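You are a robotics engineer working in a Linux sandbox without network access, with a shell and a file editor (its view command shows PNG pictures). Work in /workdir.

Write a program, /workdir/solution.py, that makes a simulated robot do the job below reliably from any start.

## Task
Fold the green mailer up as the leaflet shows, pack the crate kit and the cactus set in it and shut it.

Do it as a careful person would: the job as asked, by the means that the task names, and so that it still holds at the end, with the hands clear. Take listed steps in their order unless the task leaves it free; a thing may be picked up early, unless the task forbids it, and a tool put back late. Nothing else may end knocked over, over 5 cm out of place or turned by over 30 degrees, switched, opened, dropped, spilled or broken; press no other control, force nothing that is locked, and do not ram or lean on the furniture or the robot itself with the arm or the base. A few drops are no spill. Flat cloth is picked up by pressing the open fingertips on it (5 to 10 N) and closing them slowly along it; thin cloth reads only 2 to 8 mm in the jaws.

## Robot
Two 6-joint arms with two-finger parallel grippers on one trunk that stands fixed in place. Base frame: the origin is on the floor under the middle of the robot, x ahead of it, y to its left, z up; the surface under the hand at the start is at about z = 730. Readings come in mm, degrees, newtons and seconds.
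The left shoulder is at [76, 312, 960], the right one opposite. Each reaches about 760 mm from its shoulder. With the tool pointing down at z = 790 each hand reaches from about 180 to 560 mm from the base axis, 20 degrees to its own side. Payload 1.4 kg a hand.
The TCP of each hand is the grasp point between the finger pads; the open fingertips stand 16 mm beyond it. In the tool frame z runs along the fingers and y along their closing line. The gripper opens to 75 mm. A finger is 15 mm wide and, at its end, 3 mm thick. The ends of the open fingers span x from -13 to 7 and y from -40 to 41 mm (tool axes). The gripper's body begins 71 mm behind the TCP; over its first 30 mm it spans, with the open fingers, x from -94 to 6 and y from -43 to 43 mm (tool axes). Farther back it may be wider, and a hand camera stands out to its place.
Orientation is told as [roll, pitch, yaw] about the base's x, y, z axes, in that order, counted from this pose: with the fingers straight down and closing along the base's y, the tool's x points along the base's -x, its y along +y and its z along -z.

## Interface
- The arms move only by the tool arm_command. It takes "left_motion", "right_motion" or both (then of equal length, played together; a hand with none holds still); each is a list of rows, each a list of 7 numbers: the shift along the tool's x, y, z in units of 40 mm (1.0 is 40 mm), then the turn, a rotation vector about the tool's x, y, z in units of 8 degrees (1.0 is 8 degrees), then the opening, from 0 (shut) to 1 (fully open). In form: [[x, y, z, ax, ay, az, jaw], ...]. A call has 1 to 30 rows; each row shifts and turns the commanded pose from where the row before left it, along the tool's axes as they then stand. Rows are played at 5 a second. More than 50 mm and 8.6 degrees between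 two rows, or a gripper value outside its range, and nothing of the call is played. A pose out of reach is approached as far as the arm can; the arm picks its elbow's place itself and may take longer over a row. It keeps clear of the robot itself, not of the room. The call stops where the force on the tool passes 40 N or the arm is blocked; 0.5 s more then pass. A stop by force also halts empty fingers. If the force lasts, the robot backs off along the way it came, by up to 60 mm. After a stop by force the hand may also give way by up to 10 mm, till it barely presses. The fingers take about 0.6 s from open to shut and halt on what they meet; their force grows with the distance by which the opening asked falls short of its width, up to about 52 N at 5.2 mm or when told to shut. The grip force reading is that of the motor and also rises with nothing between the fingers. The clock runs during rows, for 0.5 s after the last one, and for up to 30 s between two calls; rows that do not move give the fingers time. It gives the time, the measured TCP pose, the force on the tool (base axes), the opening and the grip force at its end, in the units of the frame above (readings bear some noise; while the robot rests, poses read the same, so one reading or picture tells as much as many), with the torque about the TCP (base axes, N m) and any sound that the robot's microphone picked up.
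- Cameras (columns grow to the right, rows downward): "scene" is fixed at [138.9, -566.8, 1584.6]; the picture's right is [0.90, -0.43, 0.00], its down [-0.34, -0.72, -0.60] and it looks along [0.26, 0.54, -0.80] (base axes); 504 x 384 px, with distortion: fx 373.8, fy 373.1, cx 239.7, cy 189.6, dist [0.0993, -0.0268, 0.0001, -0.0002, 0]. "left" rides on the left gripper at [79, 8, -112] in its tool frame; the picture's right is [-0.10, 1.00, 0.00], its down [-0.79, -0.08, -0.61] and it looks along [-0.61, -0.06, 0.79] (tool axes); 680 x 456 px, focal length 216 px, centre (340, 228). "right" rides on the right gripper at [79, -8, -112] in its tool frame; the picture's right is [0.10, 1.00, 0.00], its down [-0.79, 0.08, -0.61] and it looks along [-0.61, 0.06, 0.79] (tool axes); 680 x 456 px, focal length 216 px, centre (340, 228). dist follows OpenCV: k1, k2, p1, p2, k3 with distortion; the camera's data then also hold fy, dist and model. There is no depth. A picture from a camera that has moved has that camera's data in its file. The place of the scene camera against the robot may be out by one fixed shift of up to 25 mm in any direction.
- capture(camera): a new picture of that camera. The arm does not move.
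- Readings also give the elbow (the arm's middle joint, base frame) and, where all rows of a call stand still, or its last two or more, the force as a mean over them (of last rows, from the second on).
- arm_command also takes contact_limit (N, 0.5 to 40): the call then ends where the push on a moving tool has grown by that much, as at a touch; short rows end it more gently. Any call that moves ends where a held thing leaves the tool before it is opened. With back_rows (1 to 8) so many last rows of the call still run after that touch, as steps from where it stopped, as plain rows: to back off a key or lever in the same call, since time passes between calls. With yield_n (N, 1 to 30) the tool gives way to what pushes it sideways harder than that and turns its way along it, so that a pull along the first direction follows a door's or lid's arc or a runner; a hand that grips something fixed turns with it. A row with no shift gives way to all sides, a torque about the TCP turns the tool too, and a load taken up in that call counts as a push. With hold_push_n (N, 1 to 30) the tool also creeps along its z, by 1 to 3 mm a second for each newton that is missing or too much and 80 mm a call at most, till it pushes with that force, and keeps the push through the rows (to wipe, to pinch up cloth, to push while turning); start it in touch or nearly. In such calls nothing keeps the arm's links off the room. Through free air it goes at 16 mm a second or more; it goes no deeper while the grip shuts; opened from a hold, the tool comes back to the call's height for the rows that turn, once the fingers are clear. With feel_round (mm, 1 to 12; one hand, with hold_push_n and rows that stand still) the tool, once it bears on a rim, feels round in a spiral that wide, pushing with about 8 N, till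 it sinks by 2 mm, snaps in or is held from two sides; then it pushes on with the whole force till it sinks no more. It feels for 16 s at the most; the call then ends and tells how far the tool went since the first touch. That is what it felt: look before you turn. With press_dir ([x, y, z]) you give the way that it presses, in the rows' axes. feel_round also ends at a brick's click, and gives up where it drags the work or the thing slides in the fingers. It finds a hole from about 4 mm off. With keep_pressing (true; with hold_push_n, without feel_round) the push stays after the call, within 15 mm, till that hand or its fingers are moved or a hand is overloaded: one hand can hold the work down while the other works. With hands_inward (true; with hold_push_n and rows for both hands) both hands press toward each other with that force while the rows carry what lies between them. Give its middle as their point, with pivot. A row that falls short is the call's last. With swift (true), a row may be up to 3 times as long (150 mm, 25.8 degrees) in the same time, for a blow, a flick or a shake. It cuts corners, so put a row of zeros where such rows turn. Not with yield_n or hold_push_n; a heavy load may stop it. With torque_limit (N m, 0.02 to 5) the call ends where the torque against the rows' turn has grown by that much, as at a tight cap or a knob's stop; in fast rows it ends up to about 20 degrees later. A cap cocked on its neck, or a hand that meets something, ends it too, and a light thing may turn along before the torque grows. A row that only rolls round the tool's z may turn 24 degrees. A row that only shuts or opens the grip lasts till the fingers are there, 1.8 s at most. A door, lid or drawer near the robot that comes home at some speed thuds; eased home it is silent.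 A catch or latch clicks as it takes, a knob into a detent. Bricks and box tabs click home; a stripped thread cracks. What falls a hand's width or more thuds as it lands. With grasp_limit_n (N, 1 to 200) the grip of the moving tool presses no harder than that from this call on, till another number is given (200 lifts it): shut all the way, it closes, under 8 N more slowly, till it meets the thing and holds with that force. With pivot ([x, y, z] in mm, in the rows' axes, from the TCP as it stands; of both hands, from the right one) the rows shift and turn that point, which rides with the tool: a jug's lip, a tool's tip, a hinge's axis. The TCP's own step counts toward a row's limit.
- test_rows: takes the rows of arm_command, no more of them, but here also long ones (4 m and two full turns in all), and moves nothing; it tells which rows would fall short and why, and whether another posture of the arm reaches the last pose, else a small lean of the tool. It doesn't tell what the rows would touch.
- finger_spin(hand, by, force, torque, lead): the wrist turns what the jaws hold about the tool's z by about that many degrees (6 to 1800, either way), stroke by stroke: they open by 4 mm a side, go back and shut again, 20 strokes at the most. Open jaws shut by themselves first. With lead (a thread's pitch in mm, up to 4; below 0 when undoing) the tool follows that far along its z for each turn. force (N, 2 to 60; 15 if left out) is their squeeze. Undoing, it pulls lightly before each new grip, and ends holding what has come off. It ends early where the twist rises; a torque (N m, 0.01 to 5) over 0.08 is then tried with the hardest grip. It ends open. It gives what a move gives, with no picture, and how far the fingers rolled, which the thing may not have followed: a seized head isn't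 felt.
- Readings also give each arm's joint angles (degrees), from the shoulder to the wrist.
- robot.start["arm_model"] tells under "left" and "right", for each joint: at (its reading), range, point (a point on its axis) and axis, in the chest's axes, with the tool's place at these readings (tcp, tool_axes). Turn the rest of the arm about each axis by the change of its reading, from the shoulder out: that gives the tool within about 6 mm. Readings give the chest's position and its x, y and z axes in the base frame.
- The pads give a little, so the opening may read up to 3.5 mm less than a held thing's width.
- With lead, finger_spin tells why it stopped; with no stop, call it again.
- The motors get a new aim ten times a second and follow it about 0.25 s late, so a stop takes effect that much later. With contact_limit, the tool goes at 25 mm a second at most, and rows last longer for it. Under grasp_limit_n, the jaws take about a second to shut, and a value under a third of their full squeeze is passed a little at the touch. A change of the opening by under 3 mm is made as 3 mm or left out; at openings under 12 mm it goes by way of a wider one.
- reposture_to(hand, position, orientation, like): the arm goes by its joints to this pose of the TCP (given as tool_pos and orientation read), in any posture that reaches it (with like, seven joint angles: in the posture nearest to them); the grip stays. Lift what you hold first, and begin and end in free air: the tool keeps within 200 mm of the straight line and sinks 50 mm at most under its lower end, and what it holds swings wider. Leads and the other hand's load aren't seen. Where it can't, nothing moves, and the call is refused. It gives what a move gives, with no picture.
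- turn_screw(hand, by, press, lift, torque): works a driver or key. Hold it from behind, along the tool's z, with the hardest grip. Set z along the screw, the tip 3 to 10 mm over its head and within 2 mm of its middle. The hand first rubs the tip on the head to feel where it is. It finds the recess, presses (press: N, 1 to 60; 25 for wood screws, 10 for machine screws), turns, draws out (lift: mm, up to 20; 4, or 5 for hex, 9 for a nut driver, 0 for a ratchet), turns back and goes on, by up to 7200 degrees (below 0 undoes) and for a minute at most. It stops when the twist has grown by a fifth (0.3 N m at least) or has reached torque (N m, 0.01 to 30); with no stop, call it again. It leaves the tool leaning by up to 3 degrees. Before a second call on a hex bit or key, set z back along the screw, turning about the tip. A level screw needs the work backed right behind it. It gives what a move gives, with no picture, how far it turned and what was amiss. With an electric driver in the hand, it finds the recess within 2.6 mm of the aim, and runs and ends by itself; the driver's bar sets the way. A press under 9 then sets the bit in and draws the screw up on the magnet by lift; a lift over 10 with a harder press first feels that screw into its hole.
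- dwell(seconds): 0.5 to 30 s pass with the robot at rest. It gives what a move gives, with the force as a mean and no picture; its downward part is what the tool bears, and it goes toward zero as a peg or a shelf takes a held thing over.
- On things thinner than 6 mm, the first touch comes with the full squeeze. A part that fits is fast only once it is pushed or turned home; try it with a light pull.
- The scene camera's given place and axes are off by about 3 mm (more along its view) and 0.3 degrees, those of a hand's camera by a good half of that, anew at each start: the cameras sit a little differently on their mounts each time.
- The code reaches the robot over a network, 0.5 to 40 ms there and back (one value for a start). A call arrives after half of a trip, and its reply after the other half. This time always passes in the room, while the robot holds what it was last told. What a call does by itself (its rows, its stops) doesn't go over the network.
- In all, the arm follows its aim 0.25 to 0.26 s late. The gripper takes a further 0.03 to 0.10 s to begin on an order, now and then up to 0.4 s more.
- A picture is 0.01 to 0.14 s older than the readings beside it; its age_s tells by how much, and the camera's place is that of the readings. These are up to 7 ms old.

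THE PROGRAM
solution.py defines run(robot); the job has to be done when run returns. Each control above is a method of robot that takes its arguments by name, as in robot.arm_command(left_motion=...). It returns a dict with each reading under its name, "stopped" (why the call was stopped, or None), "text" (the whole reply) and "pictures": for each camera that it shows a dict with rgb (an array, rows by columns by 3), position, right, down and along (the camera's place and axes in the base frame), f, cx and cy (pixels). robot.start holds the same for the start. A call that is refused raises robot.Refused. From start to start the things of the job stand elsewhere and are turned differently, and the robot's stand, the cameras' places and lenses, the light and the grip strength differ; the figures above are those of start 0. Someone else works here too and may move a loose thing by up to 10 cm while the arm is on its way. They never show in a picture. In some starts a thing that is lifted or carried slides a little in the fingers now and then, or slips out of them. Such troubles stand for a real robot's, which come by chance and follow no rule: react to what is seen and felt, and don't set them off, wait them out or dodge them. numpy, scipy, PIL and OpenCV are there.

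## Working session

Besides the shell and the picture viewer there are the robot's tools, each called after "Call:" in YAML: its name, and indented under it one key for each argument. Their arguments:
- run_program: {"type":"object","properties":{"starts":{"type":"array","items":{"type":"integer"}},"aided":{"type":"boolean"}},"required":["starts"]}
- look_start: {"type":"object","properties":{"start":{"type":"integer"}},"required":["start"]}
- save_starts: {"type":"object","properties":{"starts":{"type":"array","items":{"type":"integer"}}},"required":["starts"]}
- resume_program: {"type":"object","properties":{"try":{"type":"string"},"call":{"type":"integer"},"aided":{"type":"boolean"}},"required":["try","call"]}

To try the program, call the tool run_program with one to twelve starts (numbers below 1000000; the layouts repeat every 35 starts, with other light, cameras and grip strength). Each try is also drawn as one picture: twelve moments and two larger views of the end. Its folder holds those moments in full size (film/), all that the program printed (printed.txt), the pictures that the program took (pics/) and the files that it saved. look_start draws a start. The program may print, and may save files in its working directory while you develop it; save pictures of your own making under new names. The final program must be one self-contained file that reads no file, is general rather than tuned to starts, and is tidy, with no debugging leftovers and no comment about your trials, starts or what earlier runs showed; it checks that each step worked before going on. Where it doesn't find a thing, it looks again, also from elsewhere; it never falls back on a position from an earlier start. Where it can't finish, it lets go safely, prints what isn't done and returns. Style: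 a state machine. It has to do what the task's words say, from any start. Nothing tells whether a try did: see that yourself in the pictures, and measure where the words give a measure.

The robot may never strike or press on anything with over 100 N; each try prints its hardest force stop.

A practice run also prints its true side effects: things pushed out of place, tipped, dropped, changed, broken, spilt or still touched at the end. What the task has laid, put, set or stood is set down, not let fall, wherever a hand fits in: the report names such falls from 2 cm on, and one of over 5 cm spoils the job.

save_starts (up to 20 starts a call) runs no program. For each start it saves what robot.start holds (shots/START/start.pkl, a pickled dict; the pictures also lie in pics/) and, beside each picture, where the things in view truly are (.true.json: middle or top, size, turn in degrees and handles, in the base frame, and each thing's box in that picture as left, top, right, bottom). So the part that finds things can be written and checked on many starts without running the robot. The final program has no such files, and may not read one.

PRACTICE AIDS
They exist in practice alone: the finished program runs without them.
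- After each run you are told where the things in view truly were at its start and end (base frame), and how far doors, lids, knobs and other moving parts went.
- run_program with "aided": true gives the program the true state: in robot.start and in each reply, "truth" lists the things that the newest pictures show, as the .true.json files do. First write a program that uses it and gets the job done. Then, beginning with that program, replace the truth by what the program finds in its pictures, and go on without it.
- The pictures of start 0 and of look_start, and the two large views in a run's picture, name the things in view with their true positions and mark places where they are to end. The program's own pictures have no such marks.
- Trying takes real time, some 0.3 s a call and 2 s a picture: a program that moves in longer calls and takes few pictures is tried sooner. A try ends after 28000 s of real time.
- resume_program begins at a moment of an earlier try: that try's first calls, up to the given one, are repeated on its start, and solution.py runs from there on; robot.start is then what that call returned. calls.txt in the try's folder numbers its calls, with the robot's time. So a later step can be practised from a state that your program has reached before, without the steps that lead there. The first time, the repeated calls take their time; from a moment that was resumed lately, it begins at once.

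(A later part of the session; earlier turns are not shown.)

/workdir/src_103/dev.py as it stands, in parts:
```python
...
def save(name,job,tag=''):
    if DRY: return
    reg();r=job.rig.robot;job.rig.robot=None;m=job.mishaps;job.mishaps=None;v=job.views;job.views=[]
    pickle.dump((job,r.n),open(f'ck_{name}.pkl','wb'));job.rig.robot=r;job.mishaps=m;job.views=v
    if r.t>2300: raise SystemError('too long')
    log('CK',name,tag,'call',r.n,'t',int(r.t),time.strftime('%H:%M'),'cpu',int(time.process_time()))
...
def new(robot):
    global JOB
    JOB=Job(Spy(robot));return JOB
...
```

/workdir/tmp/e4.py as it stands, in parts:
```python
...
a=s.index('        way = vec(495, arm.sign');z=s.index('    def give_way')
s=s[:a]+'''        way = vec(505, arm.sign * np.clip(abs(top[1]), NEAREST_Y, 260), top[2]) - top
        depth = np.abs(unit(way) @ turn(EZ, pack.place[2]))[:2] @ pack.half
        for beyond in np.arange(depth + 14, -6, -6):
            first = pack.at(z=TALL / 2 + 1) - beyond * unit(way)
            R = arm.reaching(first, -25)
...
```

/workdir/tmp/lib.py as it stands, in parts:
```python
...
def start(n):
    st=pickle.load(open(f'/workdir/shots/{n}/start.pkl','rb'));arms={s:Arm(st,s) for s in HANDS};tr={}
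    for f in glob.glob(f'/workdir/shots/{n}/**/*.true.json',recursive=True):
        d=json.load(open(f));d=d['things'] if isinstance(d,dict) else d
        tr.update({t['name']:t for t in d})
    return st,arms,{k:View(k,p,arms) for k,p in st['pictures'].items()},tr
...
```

```bash
cd /workdir && for s in 290 325 342 346 324 319; do echo == $s; sed -n '/^CK end/,$p' runs/105_start$s/log.txt | sed 's/::.*//' | cut -c1-130; done
```

```text
== 290
CK end END call 88 t 155 08:47 cpu 12
91 pack crat [0.92, 0.79] [613.5 170.3  80.7] [647.0, 142.0, 738.0] -100.00
94 pack crat [0.91, 0.82] [617.3 168.8  81.4] [647.0, 142.0, 738.0] -100.00
98 behind 14 95 pitch 30 l:(176,269,-4) e(1,-9,-13) F(-1,6,5) g26 
99 pulled l:(178,177,-1) e(3,-7,-10) F(-1,6,3) g26 
103 pack crat [0.41, 0.4] [525.8 172.1  81.4] [693.0, 90.0, 738.0] -108.00
grip True
108 pack cact [0.5, 0.17] [ 685.2 -314.7  318.7] [683.0, -336.0, 738.0] -42.00
111 pack cact [0.95, 0.45] [ 684.4 -314.5  318.4] [683.0, -336.0, 738.0] -42.00
114 pack cact [0.99, 0.58] [ 686.8 -315.3  319.5] [683.0, -336.0, 738.0] -42.00
117 behind 14 95 pitch 45 r:(322,356,10) e(-0,2,0) F(1,2,5) g27 
118 pulled r:(298,259,2) e(-0,-4,-8) F(1,5,3) g27 
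122 pack cact [0.98, 0.55] [ 591.  -299.9  315.1] [588.0, -318.0, 738.0] -47.00
125 pack cact [0.98, 0.57] [ 591.3 -300.2  315.3] [588.0, -318.0, 738.0] -47.00
129 behind 14 95 pitch 25 r:(315,257,7) e(1,2,-3) F(0,0,5) g26 
130 pulled r:(276,164,1) e(1,-5,-8) F(0,4,2) g26 
134 pack cact [0.97, 0.57] [ 498.2 -254.8  318.6] [497.0, -269.0, 738.0] -43.00
grip True
== 325
CK end END call 88 t 155 08:47 cpu 13
91 pack crat [0.92, 0.77] [614.7 169.4  81.1] [647.0, 142.0, 738.0] -100.00
94 pack crat [0.92, 0.83] [617.9 167.4  81.8] [647.0, 142.0, 738.0] -100.00
98 behind 14 95 pitch 30 l:(173,280,11) e(-2,-1,1) F(1,-2,9) g26 
99 pulled l:(174,193,14) e(-0,7,4) F(-1,5,6) g26 
103 pack crat [0.82, 0.81] [583.  165.  262.5] [598.0, 145.0, 738.0] -99.00
106 pack crat [0.96, 0.77] [580.  165.9 262.6] [598.0, 145.0, 738.0] -99.00
110 behind 14 85 pitch 25 l:(174,241,-0) e(-0,-1,-10) F(-2,2,4) g26 
111 pulled l:(177,152,-1) e(2,-6,-11) F(-0,4,2) g26 
115 pack crat [0.95, 0.75] [493.6 178.4 257.5] [508.0, 161.0, 738.0] -104.00
grip True
120 pack cact [0.5, 0.04] [ 684.4 -316.9  318.5] [683.0, -336.0, 738.0] -42.00
123 pack cact [0.95, 0.43] [ 684.2 -316.7  319.2] [683.0, -336.0, 738.0] -42.00
126 pack cact [0.99, 0.57] [ 686.5 -316.6  319.4] [683.0, -336.0, 738.0] -42.00
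130 behind 14 95 pitch 45 r:(321,353,2) e(-1,-4,-8) F(-0,0,7) g26 
131 pulled r:(300,265,2) e(3,-1,-7) F(0,2,4) g26 
135 pack cact [0.98, 0.56] [ 595.1 -301.4  310.9] [593.0, -318.0, 738.0] -51.00
138 pack cact [0.98, 0.58] [ 595.8 -303.   311. ] [593.0, -318.0, 738.0] -51.00
142 behind 14 95 pitch 25 r:(318,266,5) e(2,1,-5) F(0,-2,4) g26 
143 pulled r:(279,176,1) e(2,-2,-8) F(2,2,3) g26 
147 pack cact [0.96, 0.58] [ 509.1 -254.3  314.4] [509.0, -268.0, 738.0] -48.00
grip True
== 342
CK end END call 105 t 181 08:47 cpu 16
108 pack crat [0.58, 0.55] [653.7  93.9 106. ] [679.0, 102.0, 738.0] -72.00
111 pack crat [0.95, 0.79] [653.   94.2 106.1] [679.0, 102.0, 738.0] -72.00
114 pack crat [0.94, 0.8] [657.   91.2 106.2] [679.0, 102.0, 738.0] -72.00
118 behind 2 95 pitch 45 l:(76,306,15) e(-2,3,5) F(-1,2,7) g26 
119 pulled l:(116,211,2) e(2,-3,-8) F(-2,5,3) g26 
123 pack crat [0.82, 0.74] [653.8  90.8 106.2] [679.0, 102.0, 738.0] -72.00
126 pack crat [0.94, 0.8] [656.2  90.8 106.5] [679.0, 102.0, 738.0] -72.00
128 behind 2 95 pitch 45 l:(75,305,15) e(-2,3,5) F(1,-4,8) g26 
129 pulled l:(113,209,2) e(1,-4,-8) F(-2,4,3) g26 
133 pack crat [0.81, 0.74] [653.8  89.4 108. ] [679.0, 101.0, 738.0] -71.00
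136 pack crat [0.94, 0.8] [657.   89.2 107.3] [679.0, 101.0, 738.0] -71.00
140 behind 2 95 pitch 45 l:(73,306,16) e(-3,3,6) F(-0,-1,8) g26 
141 pulled l:(111,210,1) e(1,-5,-8) F(-2,5,3) g26 
145 pack crat [0.81, 0.74] [655.   89.2 108.1] [679.0, 101.0, 738.0] -71.00
148 pack crat [0.94, 0.81] [656.7  89.  108. ] [679.0, 101.0, 738.0] -71.00
152 behind 2 95 pitch 45 l:(71,307,12) e(-4,4,2) F(-1,5,7) g26 
153 pulled l:(107,213,10) e(-3,-1,1) F(-2,4,5) g26 
157 pack crat [0.83, 0.81] [564.7 133.1 464.2] [585.0, 142.0, 738.0] -75.00
160 pack crat [0.85, 0.81] [565.3 133.1 464.2] [585.0, 142.0, 738.0] -75.00
163 behind 14 76 pitch 25 l:(113,217,-0) e(1,-4,-10) F(-2,5,6) g26 
164 pulled l:(142,143,0) e(1,-6,-9) F(-1,4,2) g26 
168 pack crat [0.81, 0.7] [494.  168.2 303.7] [504.0, 173.0, 738.0] -55.00
grip True
173 pack cact [0.99, 0.55] [ 648.7 -283.9  115.1] [666.0, -272.0, 738.0] 115.00
176 pack cact [0.97, 0.53] [ 648.9 -286.5  115.5] [666.0, -272.0, 738.0] 115.00
180 behind 14 95 pitch 35 r:(288,310,-1) e(-0,-1,-11) F(-1,8,5) g26 
181 pulled r:(277,212,-1) e(1,-5,-9) F(0,5,3) g26 
185 pack cact [0.98, 0.53] [ 556.1 -276.5  116.8] [573.0, -266.0, 738.0] 117.00
grip True
== 346
CK end END call 90 t 161 08:47 cpu 13
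93 pack crat [0.94, 0.67] [622.2 294.   97.3] [626.0, 297.0, 738.0] 90.00
96 pack crat [0.94, 0.68] [627.4 294.1  89.3] [626.0, 297.0, 738.0] 90.00
100 behind 14 95 pitch 30 l:(304,278,1) e(0,-5,-9) F(-0,2,4) g26 
101 pulled l:(283,187,1) e(4,-4,-8) F(1,4,3) g26 
105 pack crat [0.93, 0.68] [536.6 278.6  90.4] [535.0, 280.0, 738.0] 91.00
grip True
110 pack cact [0.61, 0.42] [ 683.9 -113.    46.7] [695.0, -102.0, 738.0] 46.00
113 pack cact [0.99, 0.55] [ 684.1 -112.8   46.8] [695.0, -102.0, 738.0] 46.00
116 pack cact [1.0, 0.55] [ 688.7 -110.3   46.2] [695.0, -102.0, 738.0] 46.00
120 behind -10 79 pitch 45 r:(104,321,15) e(-4,7,5) F(2,-2,8) g26 
121 pulled r:(130,236,1) e(2,-2,-9) F(-2,5,3) g26 
125 pack cact [0.85, 0.54] [ 688.  -109.8   46.2] [696.0, -101.0, 738.0] 46.00
128 pack cact [0.99, 0.55] [ 688.9 -108.5   46. ] [696.0, -101.0, 738.0] 46.00
132 behind -10 79 pitch 45 r:(104,322,16) e(-3,6,6) F(-1,2,7) g26 
133 pulled r:(128,236,1) e(2,-2,-8) F(-1,5,3) g26 
137 pack cact [0.84, 0.52] [ 689.  -110.9   47. ] [697.0, -101.0, 738.0] 46.00
140 pack cact [1.0, 0.55] [ 690.8 -110.7   45.9] [697.0, -101.0, 738.0] 46.00
144 behind -16 67 pitch 45 r:(106,320,16) e(-3,9,7) F(-2,4,7) g26 
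145 pulled r:(128,243,1) e(0,-3,-8) F(-1,5,3) g26 
149 pack cact [0.85, 0.54] [ 690.2 -110.6   45.9] [697.0, -101.0, 738.0] 46.00
152 pack cact [0.99, 0.55] [ 690.1 -109.6   46. ] [697.0, -101.0, 738.0] 46.00
155 behind -16 67 pitch 45 r:(108,315,15) e(-1,4,5) F(1,-5,8) g26 
156 pulled r:(126,244,1) e(-0,-2,-8) F(-2,6,3) g26 
160 pack cact [0.85, 0.53] [ 690.2 -109.    46.4] [698.0, -101.0, 738.0] 47.00
163 pack cact [1.0, 0.55] [ 690.3 -109.7   46.1] [698.0, -101.0, 738.0] 47.00
165 behind -16 67 pitch 45 r:(107,316,16) e(-2,5,6) F(-1,0,7) g26 
166 pulled r:(126,244,1) e(-1,-2,-9) F(-2,4,3) g26 
170 pack cact [0.85, 0.53] [ 692.6 -108.5   47.5] [699.0, -100.0, 738.0] 47.00
173 pack cact [0.99, 0.54] [ 692.5 -111.    46.6] [699.0, -100.0, 738.0] 47.00
177 behind -16 68 pitch 45 r:(107,320,16) e(-4,7,7) F(-1,4,7) g26 
178 pulled r:(127,247,1) e(-1,-0,-8) F(-2,5,4) g26 
182 pack cact [0.84, 0.52] [ 692.9 -109.8   47.9] [700.0, -100.0, 738.0] 47.00
grip False
== 324
CK end END call 95 t 172 08:47 cpu 13
98 pack crat [0.82, 0.72] [566.5 155.7 193.2] [580.0, 160.0, 738.0] -166.00
101 pack crat [0.96, 0.7] [567.2 154.2 193.2] [580.0, 160.0, 738.0] -166.00
104 behind 14 72 pitch 25 l:(155,250,-2) e(1,-8,-11) F(1,-6,5) g26 
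105 pulled l:(165,185,0) e(3,-1,-10) F(-0,4,3) g26 
109 pack crat [0.95, 0.69] [502.6 169.3 199.3] [514.0, 174.0, 738.0] -160.00
grip True
114 pack cact [0.9, 0.46] [ 621.9 -243.2  202.4] [641.0, -234.0, 738.0] -157.00
117 pack cact [0.88, 0.38] [ 626.4 -241.5  202. ] [641.0, -234.0, 738.0] -157.00
121 behind 14 95 pitch 30 r:(239,303,2) e(2,-2,-10) F(0,-4,4) g26 
122 pulled r:(240,204,-0) e(3,-5,-8) F(1,5,3) g26 
126 pack cact [0.93, 0.41] [ 532.  -251.5  217. ] [549.0, -245.0, 738.0] -142.00
grip True
== 319
CK end END call 90 t 164 08:47 cpu 14
93 pack crat [0.97, 0.69] [644.8 157.2 128.3] [653.0, 164.0, 738.0] 130.00
96 pack crat [0.97, 0.71] [648.4 156.5 128.7] [653.0, 164.0, 738.0] 130.00
100 behind 14 95 pitch 45 l:(161,323,7) e(1,-0,-2) F(1,-6,7) g26 
101 pulled l:(163,227,9) e(-0,-1,-1) F(-0,5,6) g26 
105 pack crat [0.98, 0.72] [555.8 158.6 124.8] [559.0, 165.0, 738.0] 126.00
grip True
110 pack cact [1.02, 0.58] [ 648.4 -181.8  143.5] [657.0, -172.0, 738.0] 145.00
113 pack cact [1.02, 0.58] [ 651.2 -181.2  144.2] [657.0, -172.0, 738.0] 145.00
117 behind 14 95 pitch 40 r:(176,308,1) e(-1,-8,-9) F(-0,2,8) g26 
118 pulled r:(181,220,1) e(2,-1,-8) F(-1,4,3) g26 
122 pack cact [1.01, 0.56] [ 562.2 -190.2  141.2] [569.0, -182.0, 738.0] 142.00
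125 pack cact [1.02, 0.57] [ 564.3 -189.6  141.2] [569.0, -182.0, 738.0] 142.00
129 behind 14 69 pitch 25 r:(187,223,1) e(2,-7,-11) F(-2,3,6) g26 
130 pulled r:(190,160,1) e(2,-1,-8) F(-0,4,4) g26 
134 pack cact [1.01, 0.57] [ 508.5 -197.7  140.7] [515.0, -191.0, 738.0] 141.00
grip True
```

```bash
cd /workdir && grep -n "def reaching" -A16 src/a_core.py; for d in runs/0[6-9]*_start* runs/10[0-2]_start*; do [ -f $d/log.txt ] || continue; n=$(grep -c "on top" $d/log.txt); [ $n -gt 0 ] && { s=${d##*start}; echo "== $d layout $((s%35))"; grep -B1 -A2 "on top" $d/log.txt | sed 's/::.*//' | grep -v "^--" | cut -c1-100 | awk '/on top/{printf "%s | ",$0;next} /pulled/{print $0;next}' ; }; done | tail -90
```

```text
223:    def reaching(self, tip, pitch=0.0, twist=np.eye(3)):
224-        """Tool axes that point away from the shoulder, pitched no farther than it takes to get there; or None."""
225-        bearing = np.degrees(np.arctan2(*(tip - self.points[0])[1::-1]))
226-        tools = (turn(EZ, bearing) @ turn(EY, pitch - more) @ twist @ DOWN for more in range(0, 65, 5))
227-        return next((R for R in tools if self.reach(tip, R) > 8), None)
228-
229-    def row(self, q, push, jaw):
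230-        """The next row: aims at joint angles q, ahead of friction, pushing with `push` newtons."""
231-        self.way = np.clip(self.way + (q - self.q_aim) / 0.1, -1, 1)
232-        self.q_aim, self.push, self.jaw = q, push, jaw
233-        return self.row_to(q + self.way * self.lag + self.trim + self.wind_up(q, push))
234-
235-    def wind_up(self, q, push):
236-        if not push.any():
237-            return np.zeros(6)
238-        p, R, points, axes = self.chain(q)
239-        spot = p + TIP * R[:, 2] + push[3] * R[:, 1]
== runs/082_start142 layout 2
334 on top l:(244,205,1) e(1,-14,-19) F(0,4,6) g22  | 334 pulled l:(244,205,1) e(1,-14,-19) F(0,4,6) g22 
341 on top l:(269,264,17) e(0,-3,-3) F(-1,4,8) g23  | 363 on top l:(264,177,16) e(-0,-1,-4) F(0,-4,7) g22  | 364 pulled l:(252,120,15) e(2,8,-2) F(0,4,5) g22 
== runs/082_start144 layout 4
346 on top l:(158,263,16) e(-1,-4,-5) F(-1,2,9) g22  | 347 pulled l:(165,132,17) e(2,0,-2) F(-0,3,5) g22 
== runs/082_start150 layout 10
343 on top l:(184,220,13) e(0,-5,-7) F(-1,4,8) g23  | 344 pulled l:(184,91,0) e(7,-19,-19) F(-1,4,1) g23 
362 on top l:(186,201,10) e(1,-8,-9) F(-1,4,9) g23  | 362 pulled l:(186,201,10) e(1,-8,-9) F(-1,4,9) g23 
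483 on top r:(300,279,17) e(1,-4,-4) F(0,-1,8) g23  | 484 pulled r:(288,112,18) e(2,1,-2) F(1,2,5) g22 
== runs/082_start158 layout 18
504 on top r:(173,238,17) e(1,-2,-3) F(-1,3,9) g22  | 505 pulled r:(163,119,16) e(0,3,-2) F(-0,3,4) g22 
== runs/082_start160 layout 20
401 on top l:(203,252,17) e(2,-5,-4) F(-0,-3,8) g22  | 402 pulled l:(186,117,18) e(1,4,-2) F(-1,4,4) g22 
== runs/082_start167 layout 27
413 on top r:(272,254,17) e(-1,-5,-6) F(-0,-5,6) g22  | 414 pulled r:(260,103,-0) e(0,-18,-18) F(-0,3,1) g22 
== runs/082_start171 layout 31
346 on top l:(303,216,16) e(1,-4,-3) F(0,2,9) g22  | 526 on top r:(101,287,15) e(0,-3,-6) F(1,-5,6) g23  | 527 pulled r:(157,116,17) e(1,-1,-3) F(-0,3,5) g23 
== runs/083_start177 layout 2
336 on top l:(241,209,16) e(-1,-3,-4) F(1,-5,6) g23  | 337 pulled l:(240,143,16) e(-0,7,-3) F(0,4,5) g23 
387 on top r:(236,277,15) e(-0,-3,-7) F(-0,-5,6) g22  | 388 pulled r:(241,207,16) e(3,2,-4) F(0,4,5) g22 
394 on top r:(243,221,15) e(1,-3,-6) F(-2,4,7) g23  | 395 pulled r:(245,151,16) e(2,3,-3) F(0,4,5) g23 
== runs/083_start184 layout 9
423 on top r:(236,214,16) e(1,-5,-4) F(1,-1,10) g22  | 424 pulled r:(239,147,16) e(2,3,-2) F(-1,6,5) g22 
== runs/083_start189 layout 14
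437 on top l:(233,269,16) e(-0,-7,-5) F(1,-7,9) g23  | 438 pulled l:(235,198,16) e(2,-2,-4) F(-0,0,5) g23 
490 on top l:(233,201,15) e(1,-4,-4) F(0,-4,6) g23  | 491 pulled l:(236,136,15) e(0,5,-4) F(-0,3,5) g23 
542 on top r:(232,257,18) e(1,-4,-3) F(-2,1,8) g23  | 543 pulled r:(235,188,17) e(2,2,-3) F(0,4,6) g23 
== runs/083_start195 layout 20
348 on top l:(225,259,17) e(-1,-5,-4) F(-0,-5,8) g22  | 349 pulled l:(229,194,17) e(1,5,-3) F(-0,4,6) g22 
== runs/083_start198 layout 23
353 on top l:(148,219,16) e(1,-4,-5) F(2,-4,7) g22  | 354 pulled l:(186,159,16) e(-0,0,-3) F(-2,2,6) g22 
== runs/083_start202 layout 27
340 on top l:(154,262,15) e(2,-6,-8) F(0,-5,8) g23  | 341 pulled l:(181,197,16) e(-1,-1,-4) F(-1,4,5) g23 
349 on top l:(178,220,15) e(0,-4,-5) F(-1,4,8) g22  | 350 pulled l:(202,151,15) e(0,-0,-3) F(-1,3,5) g22 
394 on top r:(282,281,15) e(-2,-5,-9) F(1,-4,8) g23  | 395 pulled r:(276,207,15) e(2,-1,-3) F(1,4,6) g23 
== runs/083_start206 layout 31
427 on top l:(289,231,16) e(2,-4,-4) F(0,-0,8) g23  | 428 pulled l:(275,164,17) e(2,2,-3) F(1,4,5) g23 
454 on top r:(117,287,16) e(1,-3,-6) F(-1,2,8) g23  | 455 pulled r:(137,216,15) e(-0,-2,-5) F(-1,2,6) g23 
462 on top r:(129,242,16) e(1,-5,-6) F(-1,3,10) g23  | 463 pulled r:(146,174,16) e(0,0,-4) F(-0,4,5) g23 
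== runs/083_start207 layout 32
432 on top r:(182,276,17) e(1,-4,-3) F(0,-0,9) g23  | 433 pulled r:(185,194,2) e(-0,-11,-18) F(-0,4,2) g23 
442 on top r:(181,258,17) e(2,-3,-3) F(-2,2,7) g23  | 443 pulled r:(184,189,17) e(1,4,-2) F(-0,4,4) g23 
== runs/088_start212 layout 2
352 on top l:(247,218,16) e(1,-3,-4) F(-0,4,8) g22  | 353 pulled l:(248,151,16) e(1,5,-2) F(-1,5,4) g22 
396 on top r:(225,282,16) e(2,-4,-5) F(-0,-2,9) g22  | 397 pulled r:(228,210,16) e(3,-0,-3) F(0,3,5) g22 
404 on top r:(228,229,16) e(1,-4,-5) F(1,-4,7) g23  | 405 pulled r:(232,160,16) e(2,3,-3) F(0,5,5) g23 
== runs/088_start241 layout 31
347 on top l:(303,213,16) e(-0,-3,-3) F(0,-4,7) g22  | 348 pulled l:(288,148,17) e(3,4,-2) F(-0,4,5) g22 
394 on top r:(179,292,15) e(0,-6,-8) F(-0,-3,6) g23  | 395 pulled r:(199,221,15) e(1,-3,-4) F(-1,2,6) g23 
401 on top r:(194,242,15) e(-1,-5,-7) F(1,-5,8) g23  | 402 pulled r:(212,173,15) e(-0,-0,-4) F(-1,4,5) g23 
== runs/088_start242 layout 32
399 on top r:(231,263,18) e(1,-10,-3) F(-1,-2,8) g23  | 400 pulled r:(233,188,3) e(1,-10,-16) F(1,-1,1) g23 
410 on top r:(227,267,18) e(1,-3,-3) F(0,-4,8) g23  | 411 pulled r:(229,199,18) e(1,5,-2) F(-0,4,4) g23 
== runs/090_start202 layout 27
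460 on top l:(155,261,15) e(1,-4,-6) F(1,-3,8) g23  | 461 pulled l:(181,196,16) e(-1,0,-4) F(-2,4,5) g23 
467 on top l:(177,204,15) e(2,-5,-5) F(2,-5,7) g22  | 468 pulled l:(204,139,16) e(-1,0,-3) F(-2,3,4) g22 
541 on top r:(290,252,15) e(0,-4,-7) F(0,-4,7) g23  | 542 pulled r:(279,147,-10) e(0,-34,-28) F(-1,5,1) g23 
554 on top r:(286,239,15) e(-1,-3,-6) F(-0,3,8) g22  | 555 pulled r:(274,164,15) e(0,-2,-3) F(0,3,5) g22 
== runs/090_start219 layout 9
482 on top r:(239,233,16) e(1,-3,-4) F(-1,3,9) g23  | 483 pulled r:(239,161,16) e(0,1,-3) F(1,4,5) g23 
== runs/090_start224 layout 14
476 on top l:(232,263,12) e(1,-15,-10) F(0,-6,9) g23  | 477 pulled l:(235,214,30) e(1,12,10) F(0,0,6) g23 
484 on top l:(234,210,16) e(-1,-5,-4) F(1,-3,8) g23  | 485 pulled l:(239,144,15) e(1,4,-4) F(1,4,4) g23 
538 on top r:(236,263,17) e(0,-2,-4) F(0,-3,9) g23  | 539 pulled r:(239,191,18) e(2,1,-2) F(-0,3,5) g23 
== runs/090_start232 layout 22
442 on top l:(233,155,14) e(2,-4,-4) F(-1,5,9) g22  | 443 pulled l:(232,89,15) e(1,4,-3) F(0,5,5) g22 
== runs/090_start241 layout 31
441 on top l:(299,225,16) e(1,-4,-3) F(-0,1,5) g23  | 442 pulled l:(284,162,17) e(3,5,-3) F(1,4,4) g23 
497 on top r:(180,287,15) e(0,-6,-7) F(-1,-3,7) g22  | 498 pulled r:(199,217,15) e(-0,-3,-5) F(-0,3,5) g22 
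507 on top r:(191,243,15) e(1,-5,-6) F(1,-4,8) g23  | 508 pulled r:(210,175,15) e(1,0,-4) F(-0,4,5) g23 
== runs/090_start248 layout 3
546 on top r:(234,235,15) e(-1,-3,-5) F(1,-5,7) g22  | 547 pulled r:(234,163,16) e(0,1,-3) F(-0,4,5) g22 
== runs/090_start249 layout 4
416 on top l:(228,258,16) e(1,-5,-5) F(-0,-1,9) g23  | 417 pulled l:(230,189,17) e(1,2,-3) F(-1,5,5) g23 
470 on top r:(225,260,18) e(-0,-3,-5) F(-1,2,7) g23  | 471 pulled r:(229,188,17) e(1,1,-2) F(-0,3,5) g23 
```

```bash
cd /workdir && ls runs/105_start346 runs/105_start346/film runs/105_start346/pics | head -90
```

```text
runs/105_start346:
calls.txt
ck_end.pkl
ck_s0.pkl
ck_s1.pkl
ck_s2.pkl
film
film.png
log.txt
ob_061.pkl
ob_066.pkl
ob_069.pkl
ob_077.pkl
ob_082.pkl
ob_090.pkl
ob_093.pkl
ob_096.pkl
ob_105.pkl
ob_110.pkl
ob_113.pkl
ob_116.pkl
ob_125.pkl
ob_128.pkl
ob_137.pkl
ob_140.pkl
ob_149.pkl
ob_152.pkl
ob_160.pkl
ob_163.pkl
ob_170.pkl
ob_173.pkl
ob_182.pkl
pics
printed.txt
solution.py

runs/105_start346/film:
00_0s.png
01_21s.png
02_42s.png
03_65s.png
04_87s.png
05_102s.png
06_124s.png
07_156s.png
08_184s.png
09_230s.png
10_271s.png
11_320s.png

runs/105_start346/pics:
000_left.json
000_left.png
000_right.json
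000_right.png
000_scene.json
000_scene.png
002_scene.json
002_scene.png
006_left.json
006_left.png
009_left.json
009_left.png
013_left.json
013_left.png
017_left.json
017_left.png
020_left.json
020_left.png
024_left.json
024_left.png
028_left.json
028_left.png
040_right.json
040_right.png
043_right.json
043_right.png
047_right.json
047_right.png
051_right.json
051_right.png
054_right.json
054_right.png
058_right.json
058_right.png
062_right.json
062_right.png
071_scene.json
071_scene.png
072_scene.json
```

```bash
cd /workdir && ls runs/105_start290/pics | grep png | tail -14; sed -n 90,106p runs/105_start290/calls.txt | cut -c1-200; python3 - <<'EOF'
from PIL import Image
import glob
fs=sorted(glob.glob('/workdir/runs/105_start290/pics/*left.png'))[-3:]
print(fs)
ims=[Image.open(f) for f in fs]
W=Image.new('RGB',(680*2,456*2))
for i,m in enumerate(ims): W.paste(m,((i%2)*680,(i//2)*456))
f=sorted(glob.glob('/workdir/runs/105_start346/pics/*right.png'))[-2]
W.paste(Image.open(f),(680,456))
W.save('/workdir/tmp/a.png')
EOF
```

```text
081_right.png
085_right.png
096_right.png
103_right.png
109_right.png
113_left.png
116_left.png
127_left.png
133_right.png
136_right.png
140_right.png
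149_right.png
152_right.png
162_right.png
90 160.1 s dwell
91 160.1 s capture
92 162.9 s arm_command
93 164.6 s dwell
94 164.6 s capture
95 167.5 s arm_command
96 168.3 s arm_command
97 169.2 s arm_command
98 171.8 s arm_command
99 175.2 s arm_command
100 177.9 s arm_command
101 179.5 s arm_command
102 181.2 s dwell
103 181.2 s capture
104 185.1 s arm_command
105 185.8 s reposture_to
106 188.1 s arm_command
['/workdir/runs/105_start290/pics/113_left.png', '/workdir/runs/105_start290/pics/116_left.png', '/workdir/runs/105_start290/pics/127_left.png']
```

View /workdir/tmp/a.png

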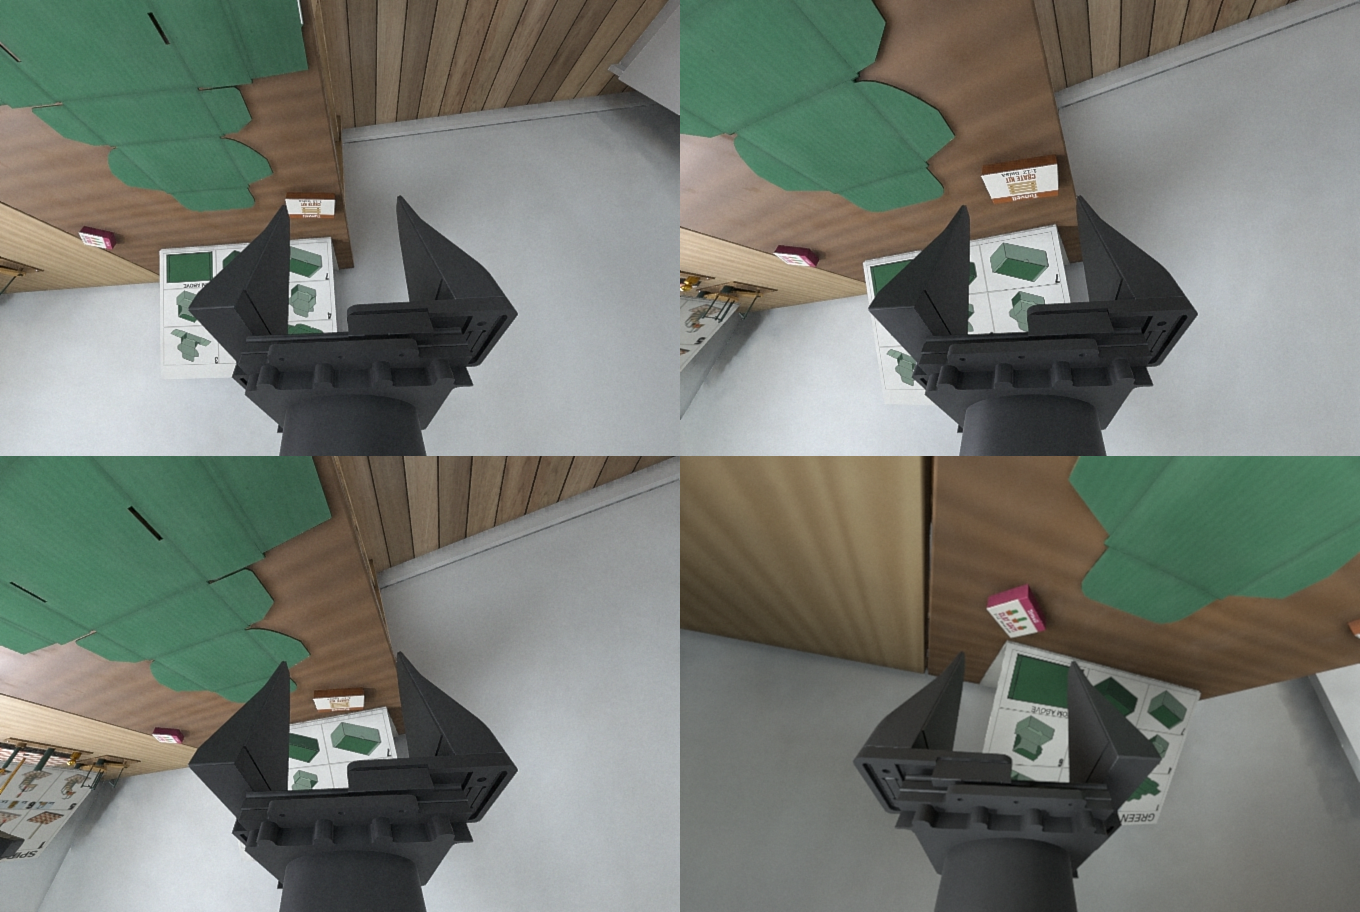

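```bash
cd /workdir && cat > solution.py <<'EOF'
def run(robot):
    for c in ("scene","left"):
        r=robot.capture(camera=c)
        print([(t.get("name"),t.get("middle") or t.get("centre")) for t in r.get("truth",[]) if "crate" in str(t.get("name"))])
    print(r["left_tool_pos"],r["left_orientation"])
EOF
```

```text
(no output)
```

Call:
resume_program:
  try: "105_start290"
  call: 98
  aided: true

```text
start 290: the program crashed; ended at 172 s after 2 calls; force stops 0; side effects: none; picture: runs/106_start290/film.png
truly, at the start (base frame, mm): green mailer middle [444.0, -80.0, 731.0], turned -71.0 degrees; crate kit middle [647.0, 142.0, 738.0], turned -100.0 degrees; green mailer inside top [447.0, -79.0, 733.0], turned -71.0 degrees; cactus set middle [683.0, -336.0, 738.0], turned -42.0 degrees; stair tread middle [371.0, -720.0, 772.0], turned -180.0 degrees; glazed roof panel middle [218.0, -710.0, 738.0], turned 180.0 degrees; stair tread middle [468.0, -720.0, 772.0], turned -180.0 degrees; stair tread middle [371.0, -812.0, 772.0], turned -180.0 degrees; stair tread middle [468.0, -812.0, 772.0], turned -180.0 degrees; green mailer left inner wall middle [386.0, 86.0, 731.0], turned to -0.0 degrees (shut 90.0, open 0.0); green mailer right inner wall middle [501.0, -247.0, 731.0], turned to -0.0 degrees (shut 90.0, open 0.0); green mailer right front ear middle [405.0, -201.0, 731.0], turned to -0.0 degrees (shut 90.0, open 0.0)
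truly, at the end (base frame, mm): green mailer middle [388.0, -14.0, 732.0], turned -92.0 degrees; crate kit middle [693.0, 90.0, 738.0], turned -108.0 degrees; green mailer inside top [392.0, -15.0, 733.0], turned -92.0 degrees; cactus set middle [683.0, -336.0, 738.0], turned -42.0 degrees; green mailer left lid wing middle [545.0, 72.0, 732.0], turned to 0.1 degrees (shut 90.0, open 0.0); green mailer right outer wall middle [383.0, -127.0, 732.0], turned to 0.2 degrees (shut 90.0, open 0.0); green mailer right front ear middle [308.0, -112.0, 732.0], turned to 0.2 degrees (shut 90.0, open 0.0); green mailer front wall middle [311.0, -11.0, 732.0], turned to 0.1 degrees (shut 90.0, open 0.0); green mailer right wall top middle [382.0, -159.0, 732.0], turned to -0.0 degrees (shut 90.0, open 0.0); green mailer right back ear middle [460.0, -118.0, 732.0], turned to 0.3 degrees (shut 90.0, open 0.0); green mailer back wall middle [466.0, -18.0, 731.0], turned to 0.0 degrees (shut 90.0, open 0.0); green mailer right inner wall middle [381.0, -191.0, 732.0], turned to 0.0 degrees (shut 90.0, open 0.0); green mailer tuck flap middle [613.0, -24.0, 732.0], turned to -0.0 degrees (shut 90.0, open 0.0); green mailer left back ear middle [468.0, 83.0, 732.0], turned to 0.3 degrees (shut 90.0, open 0.0); green mailer lid middle [541.0, -21.0, 732.0], turned to 0.0 degrees (shut 90.0, open 0.0); green mailer left front ear middle [316.0, 90.0, 732.0], turned to 0.0 degrees (shut 90.0, open 0.0)
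truly, parts that move: green mailer left inner wall turns from 90 (shut) to 0 (open) degrees: -0 at the start, -0 to -0 on the way, -0 at the end; green mailer right inner wall turns from 90 (shut) to 0 (open) degrees: -0 at the start, -0 to -0 on the way, 0 at the end; green mailer right front ear turns from 90 (shut) to 0 (open) degrees: -0 at the start, -0 to 0.2 on the way, 0.2 at the end; green mailer right wall top turns from 90 (shut) to 0 (open) degrees: -0 at the start, -0 to -0 on the way, -0 at the end; green mailer right outer wall turns from 90 (shut) to 0 (open) degrees: -0 at the start, -0 to 0.2 on the way, 0.2 at the end; green mailer front wall turns from 90 (shut) to 0 (open) degrees: 0 at the start, 0 to 0.1 on the way, 0.1 at the end; green mailer left wall top turns from 90 (shut) to 0 (open) degrees: -0 at the start, -0 to 0.2 on the way, 0.1 at the end; green mailer right back ear turns from 90 (shut) to 0 (open) degrees: 0 at the start, 0 to 0.3 on the way, 0.3 at the end
[('crate kit', [693.0, 90.0, 738.0])]
[('crate kit', [693.0, 90.0, 738.0])]
Traceback (most recent call last):
  File "solution.py", line 5, in run
    print(r["left_tool_pos"],r["left_orientation"])
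          ~^^^^^^^^^^^^^^^^^
KeyError: 'left_tool_pos'
```

```bash
cd /workdir && cp clean_103.py solution.py; ls runs/106_start290/pics runs/106_start290/film | tail -22; python3 - <<'EOF'
from PIL import Image
import glob
a=sorted(glob.glob('/workdir/runs/106_start290/pics/*left.png'))[-1]
b=sorted(glob.glob('/workdir/runs/106_start290/pics/*scene.png'))[-1]
c=sorted(glob.glob('/workdir/runs/106_start290/film/*.png'))[-1]
ims=[Image.open(f).convert('RGB') for f in (a,b,c)]
print([m.size for m in ims])
W=Image.new('RGB',(1400,1000))
W.paste(ims[0],(0,0));W.paste(ims[1].crop((100,0,400,200)).resize((700,466)),(700,0));W.paste(ims[2].resize((int(ims[2].width*530/ims[2].height),530)),(0,470))
W.save('/workdir/tmp/a.png')
EOF
```

```text
runs/106_start290/film:
00_0s.png
01_13s.png
02_30s.png
03_43s.png
04_55s.png
05_74s.png
06_88s.png
07_105s.png
08_123s.png
09_139s.png
10_168s.png
11_172s.png

runs/106_start290/pics:
124_scene.json
124_scene.png
125_left.json
125_left.png
[(680, 456), (504, 384), (640, 400)]
```

View /workdir/tmp/a.png

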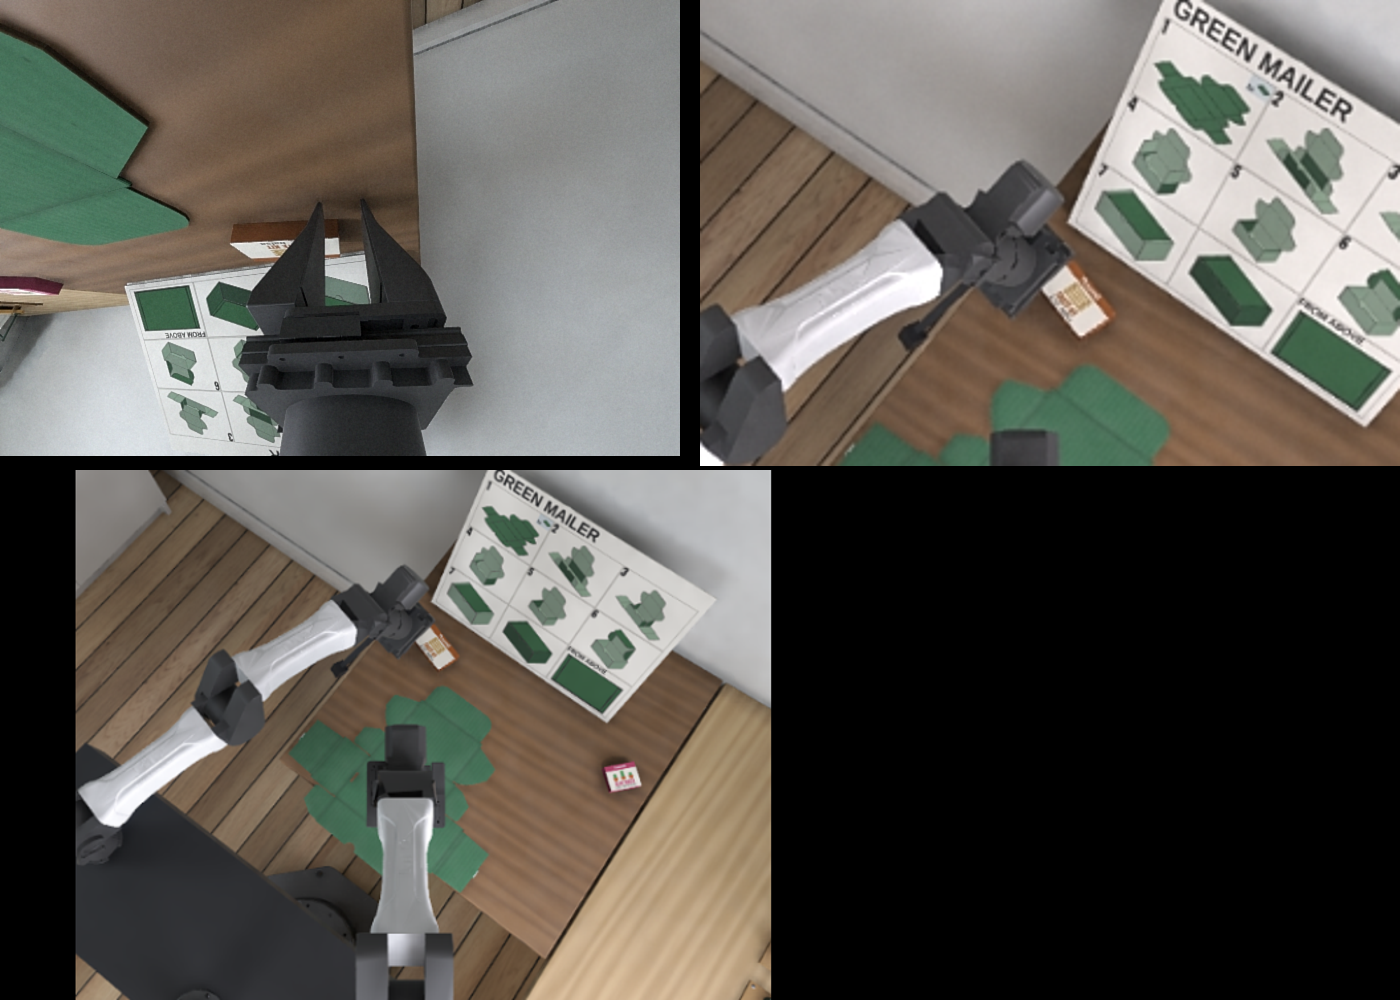

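```bash
cd /workdir && cat > solution.py <<'EOF'
def run(robot):
    r=robot.capture(camera="scene")
    print(robot.start["left_tool_pos"],[(t.get("name"),t.get("middle") or t.get("centre")) for t in r.get("truth",[]) if "crate" in str(t.get("name"))])
EOF
```

```text
(no output)
```

Call:
resume_program:
  try: "105_start290"
  call: 96
  aided: true

```text
start 290: the program ran to its end; ended at 168 s after 1 calls; force stops 0; side effects: none; picture: runs/107_start290/film.png
truly, at the start (base frame, mm): green mailer middle [444.0, -80.0, 731.0], turned -71.0 degrees; crate kit middle [647.0, 142.0, 738.0], turned -100.0 degrees; green mailer inside top [447.0, -79.0, 733.0], turned -71.0 degrees; cactus set middle [683.0, -336.0, 738.0], turned -42.0 degrees; stair tread middle [371.0, -720.0, 772.0], turned -180.0 degrees; glazed roof panel middle [218.0, -710.0, 738.0], turned 180.0 degrees; stair tread middle [468.0, -720.0, 772.0], turned -180.0 degrees; stair tread middle [371.0, -812.0, 772.0], turned -180.0 degrees; stair tread middle [468.0, -812.0, 772.0], turned -180.0 degrees; green mailer left inner wall middle [386.0, 86.0, 731.0], turned to -0.0 degrees (shut 90.0, open 0.0); green mailer right inner wall middle [501.0, -247.0, 731.0], turned to -0.0 degrees (shut 90.0, open 0.0); green mailer right front ear middle [405.0, -201.0, 731.0], turned to -0.0 degrees (shut 90.0, open 0.0)
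truly, at the end (base frame, mm): green mailer middle [388.0, -14.0, 732.0], turned -92.0 degrees; crate kit middle [693.0, 90.0, 738.0], turned -108.0 degrees; green mailer inside top [392.0, -15.0, 733.0], turned -92.0 degrees; cactus set middle [683.0, -336.0, 738.0], turned -42.0 degrees; green mailer left lid wing middle [545.0, 72.0, 732.0], turned to 0.1 degrees (shut 90.0, open 0.0); green mailer right outer wall middle [383.0, -127.0, 732.0], turned to 0.2 degrees (shut 90.0, open 0.0); green mailer right front ear middle [308.0, -112.0, 732.0], turned to 0.2 degrees (shut 90.0, open 0.0); green mailer front wall middle [311.0, -11.0, 732.0], turned to 0.1 degrees (shut 90.0, open 0.0); green mailer right wall top middle [382.0, -159.0, 732.0], turned to -0.0 degrees (shut 90.0, open 0.0); green mailer right back ear middle [460.0, -118.0, 732.0], turned to 0.3 degrees (shut 90.0, open 0.0); green mailer back wall middle [466.0, -18.0, 731.0], turned to 0.0 degrees (shut 90.0, open 0.0); green mailer right inner wall middle [381.0, -191.0, 732.0], turned to 0.0 degrees (shut 90.0, open 0.0); green mailer left back ear middle [468.0, 83.0, 732.0], turned to 0.3 degrees (shut 90.0, open 0.0); green mailer tuck flap middle [613.0, -24.0, 732.0], turned to -0.0 degrees (shut 90.0, open 0.0); green mailer lid middle [541.0, -21.0, 732.0], turned to 0.0 degrees (shut 90.0, open 0.0); green mailer left front ear middle [316.0, 90.0, 732.0], turned to 0.0 degrees (shut 90.0, open 0.0)
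truly, parts that move: green mailer left inner wall turns from 90 (shut) to 0 (open) degrees: -0 at the start, -0 to -0 on the way, -0 at the end; green mailer right inner wall turns from 90 (shut) to 0 (open) degrees: -0 at the start, -0 to -0 on the way, 0 at the end; green mailer right front ear turns from 90 (shut) to 0 (open) degrees: -0 at the start, -0 to 0.2 on the way, 0.2 at the end; green mailer right wall top turns from 90 (shut) to 0 (open) degrees: -0 at the start, -0 to -0 on the way, -0 at the end; green mailer right outer wall turns from 90 (shut) to 0 (open) degrees: -0 at the start, -0 to 0.2 on the way, 0.2 at the end; green mailer front wall turns from 90 (shut) to 0 (open) degrees: 0 at the start, 0 to 0.1 on the way, 0.1 at the end; green mailer left wall top turns from 90 (shut) to 0 (open) degrees: -0 at the start, -0 to 0.2 on the way, 0.1 at the end; green mailer right back ear turns from 90 (shut) to 0 (open) degrees: 0 at the start, 0 to 0.3 on the way, 0.3 at the end
[667.0, 139.3, 792.9] [('crate kit', [693.0, 90.0, 738.0])]
```

```bash
cd /workdir && cp clean_103.py solution.py; grep -n "def note" -A22 src/dev.py; grep -l "pack crat" runs/*/log.txt | wc -l; grep -h "pack crat" runs/*/log.txt | grep -vc None
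```

```text
57:def note(*a,views=None,job=None,quiet=False,ranges=()):
58-    if DRY: return
59-    spy=JOB.rig.robot;t=spy.now()
60-    if views:
61-        b=JOB.box;reg()
62-        pickle.dump(([{k:x for k,x in v.__dict__.items() if k not in('green','mix','arm','shade')} for v in views],b.place,b.angle,t),open(f'ob_{spy.n:03d}.pkl','wb'))
63-    if quiet: return
64-    if job:
65-        b=job.box;fr=[v for k,v in SHORT.items() if 'green mailer '+k in spy.fresh]
66-        log(spy.n,*a,b.place,' '.join(f'{v[0]}~{b.angle[v[1]]:.0f}' for v in SHORT.values() if v[1] in ranges or v in fr and abs(b.angle[v[1]]-t[v[1]])>4),'::',spy.angles())
67-    else: log(spy.n,*a)
68-def rep(tag,*hs,finger=0):
69-    if DRY: return
70-    f=lambda x:'('+','.join(f'{v:.0f}' for v in x)+')'
71-    log(JOB.rig.robot.n,tag,*[f"{h.side[0]}:{f(h.where(finger))} e{f(h.flip*(h.box.R.T@(h.arm.pose()[0]-h.arm.aim()[0])))} F{f(h.flip*(h.box.R.T@h.arm.force))} g{h.arm.gap:.0f}" for h in hs],'::',JOB.rig.robot.angles())
72-def mishap_note(e):
73-    import traceback
74-    if DRY: raise e
75-    log('MISHAP',str(e)[:150],[x.name for x in traceback.extract_tb(e.__traceback__)[1:] if x.name not in('go','move','send','plan')][-3:])
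76-def cheat(job):
77-    if not DRY: job.box.angle.update(job.rig.robot.now())
78-def guard(f):
79-    def run(robot):
111
858
```

```bash
cd /workdir && sed -n 1,60p src/b_view.py; cat dry.py | head -30; ls tmp/*.py | head -40
```

```text
# ---------------------------------------------------------------- pictures
class View:
    """A picture with its camera; a hand's camera is placed by the arm's calibration."""

    def __init__(self, name, picture, arms, mend=None):
        self.name = name
        self.rgb = np.asarray(picture["rgb"])
        self.f = vec(picture["f"], picture.get("fy", picture["f"]))
        self.centre = vec(picture["cx"], picture["cy"])
        self.dist = np.asarray(picture.get("dist", np.zeros(5)), float)
        u, _, vt = np.linalg.svd(np.column_stack([picture[k] for k in ("right", "down", "along")]))
        self.R, self.p = u @ vt, np.array(picture["position"], float)
        self.arm = arm = arms.get(name)
        if arm is not None:
            tcp, tool = arm.read_pose
            self.mount = tool.T @ self.R, tool.T @ (self.p - tcp)
            self.q, self.way = arm.q.copy(), arm.way.copy()
            self.torque = arm.weight_torque(self.q)
            self.R, self.p = self.placed(arm.cal)
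        elif mend is not None:
            self.R, self.p = mend[0] @ self.R, self.p + mend[1]
        self.nudge = np.zeros(6)
        self.free = self.unhidden(arms)
        f = self.rgb.astype(np.float32)
        self.green = cv2.GaussianBlur((f[..., 1] - f[..., 0]) / (f.sum(-1) + 20), (0, 0), 0.7)
        self.mix = f[..., 1] - 0.85 * f[..., 0]
        self.shade = cv2.GaussianBlur(np.log(f.sum(-1) + 30), (0, 0), 0.7)

    def placed(self, cal):
        tcp, tool = self.arm.fk(self.q + self.arm.slack(self.q, self.way, cal, self.torque))
        return tool @ rotv(np.radians(cal[9:12])) @ self.mount[0], tcp + tool @ (self.mount[1] + cal[6:9])

    def mend(self, nudge):
        """Shifts (mm) and turns (degrees) the camera by `nudge` from where it was placed."""
        step, self.nudge = nudge - self.nudge, nudge
        self.R, self.p = rotv(np.radians(step[3:])) @ self.R, self.p + step[:3]

    def unhidden(self, arms):
        """1 where the robot itself does not hide the scene."""
        mask = np.ones(self.rgb.shape[:2], np.uint8)
        for arm in arms.values():
            for hull in arm.hulls(whole=arm is not self.arm):
                hull = hull[(hull - self.p) @ self.R[:, 2] > 8]
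                if len(hull) > 2:
                    uv = np.clip(self.project(hull), -3000, 3000).astype(np.int32)
                    cv2.fillConvexPoly(mask, cv2.convexHull(uv), 0)
        return cv2.erode(mask, np.ones((7, 7), np.uint8), borderValue=0).astype(np.float32)

    def project(self, points, R=None, p=None):
        c = (points - (self.p if p is None else p)) @ (self.R if R is None else R)
        xy = c[..., :2] / np.maximum(c[..., 2:], 1.0)
        if self.dist.any():
            r2 = np.minimum((xy * xy).sum(-1, keepdims=True), 2.0)
            xy = xy * (1 + self.dist[0] * r2 + self.dist[1] * r2 * r2)
        return xy * self.f + self.centre

    def rays(self, uv):
        seen = xy = (uv - self.centre) / self.f
import sys,types,collections
m=types.ModuleType('x');sys.modules['x']=m
exec(compile(open('/workdir/solution.py').read(),'/workdir/solution.py','exec'),m.__dict__)
exec(open('/workdir/src/dry_dev.py').read(),m.__dict__)
m.DRY=True;m.Rig.move=m.dry_move;m.Rig.wait=m.Rig.look=lambda s,n:None;m.Rig.settle=lambda s,*a,**k:None;m.Job.observe=lambda *a,**k:1.0
class Fake:
    start={};Refused=Exception
    def dwell(s,**k): return {}
try: m.run(Fake());print('dry ok')
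except m.Trouble as e:
    import traceback;print('TROUBLE',e,[f'{f.name}:{f.line[:60]}' for f in traceback.extract_tb(e.__traceback__)[2:-3]])
tmp/body.py
tmp/bs.py
tmp/e1.py
tmp/e2.py
tmp/e3.py
tmp/e4.py
tmp/e90.py
tmp/e91.py
tmp/e92.py
tmp/e93.py
tmp/e94.py
tmp/ears.py
tmp/ed1.py
tmp/ed2.py
tmp/ends.py
tmp/feas.py
tmp/feas2.py
tmp/fit0.py
tmp/fit1.py
tmp/fit2.py
tmp/hh.py
tmp/hh2.py
tmp/k.py
tmp/k1.py
tmp/k2.py
tmp/k3.py
tmp/k4.py
tmp/kc.py
tmp/kc2.py
tmp/lf.py
tmp/lib.py
tmp/lib0.py
tmp/mont.py
tmp/o.py
tmp/o1.py
tmp/o2.py
tmp/o3.py
tmp/p1.py
tmp/p2.py
tmp/pk.py
```

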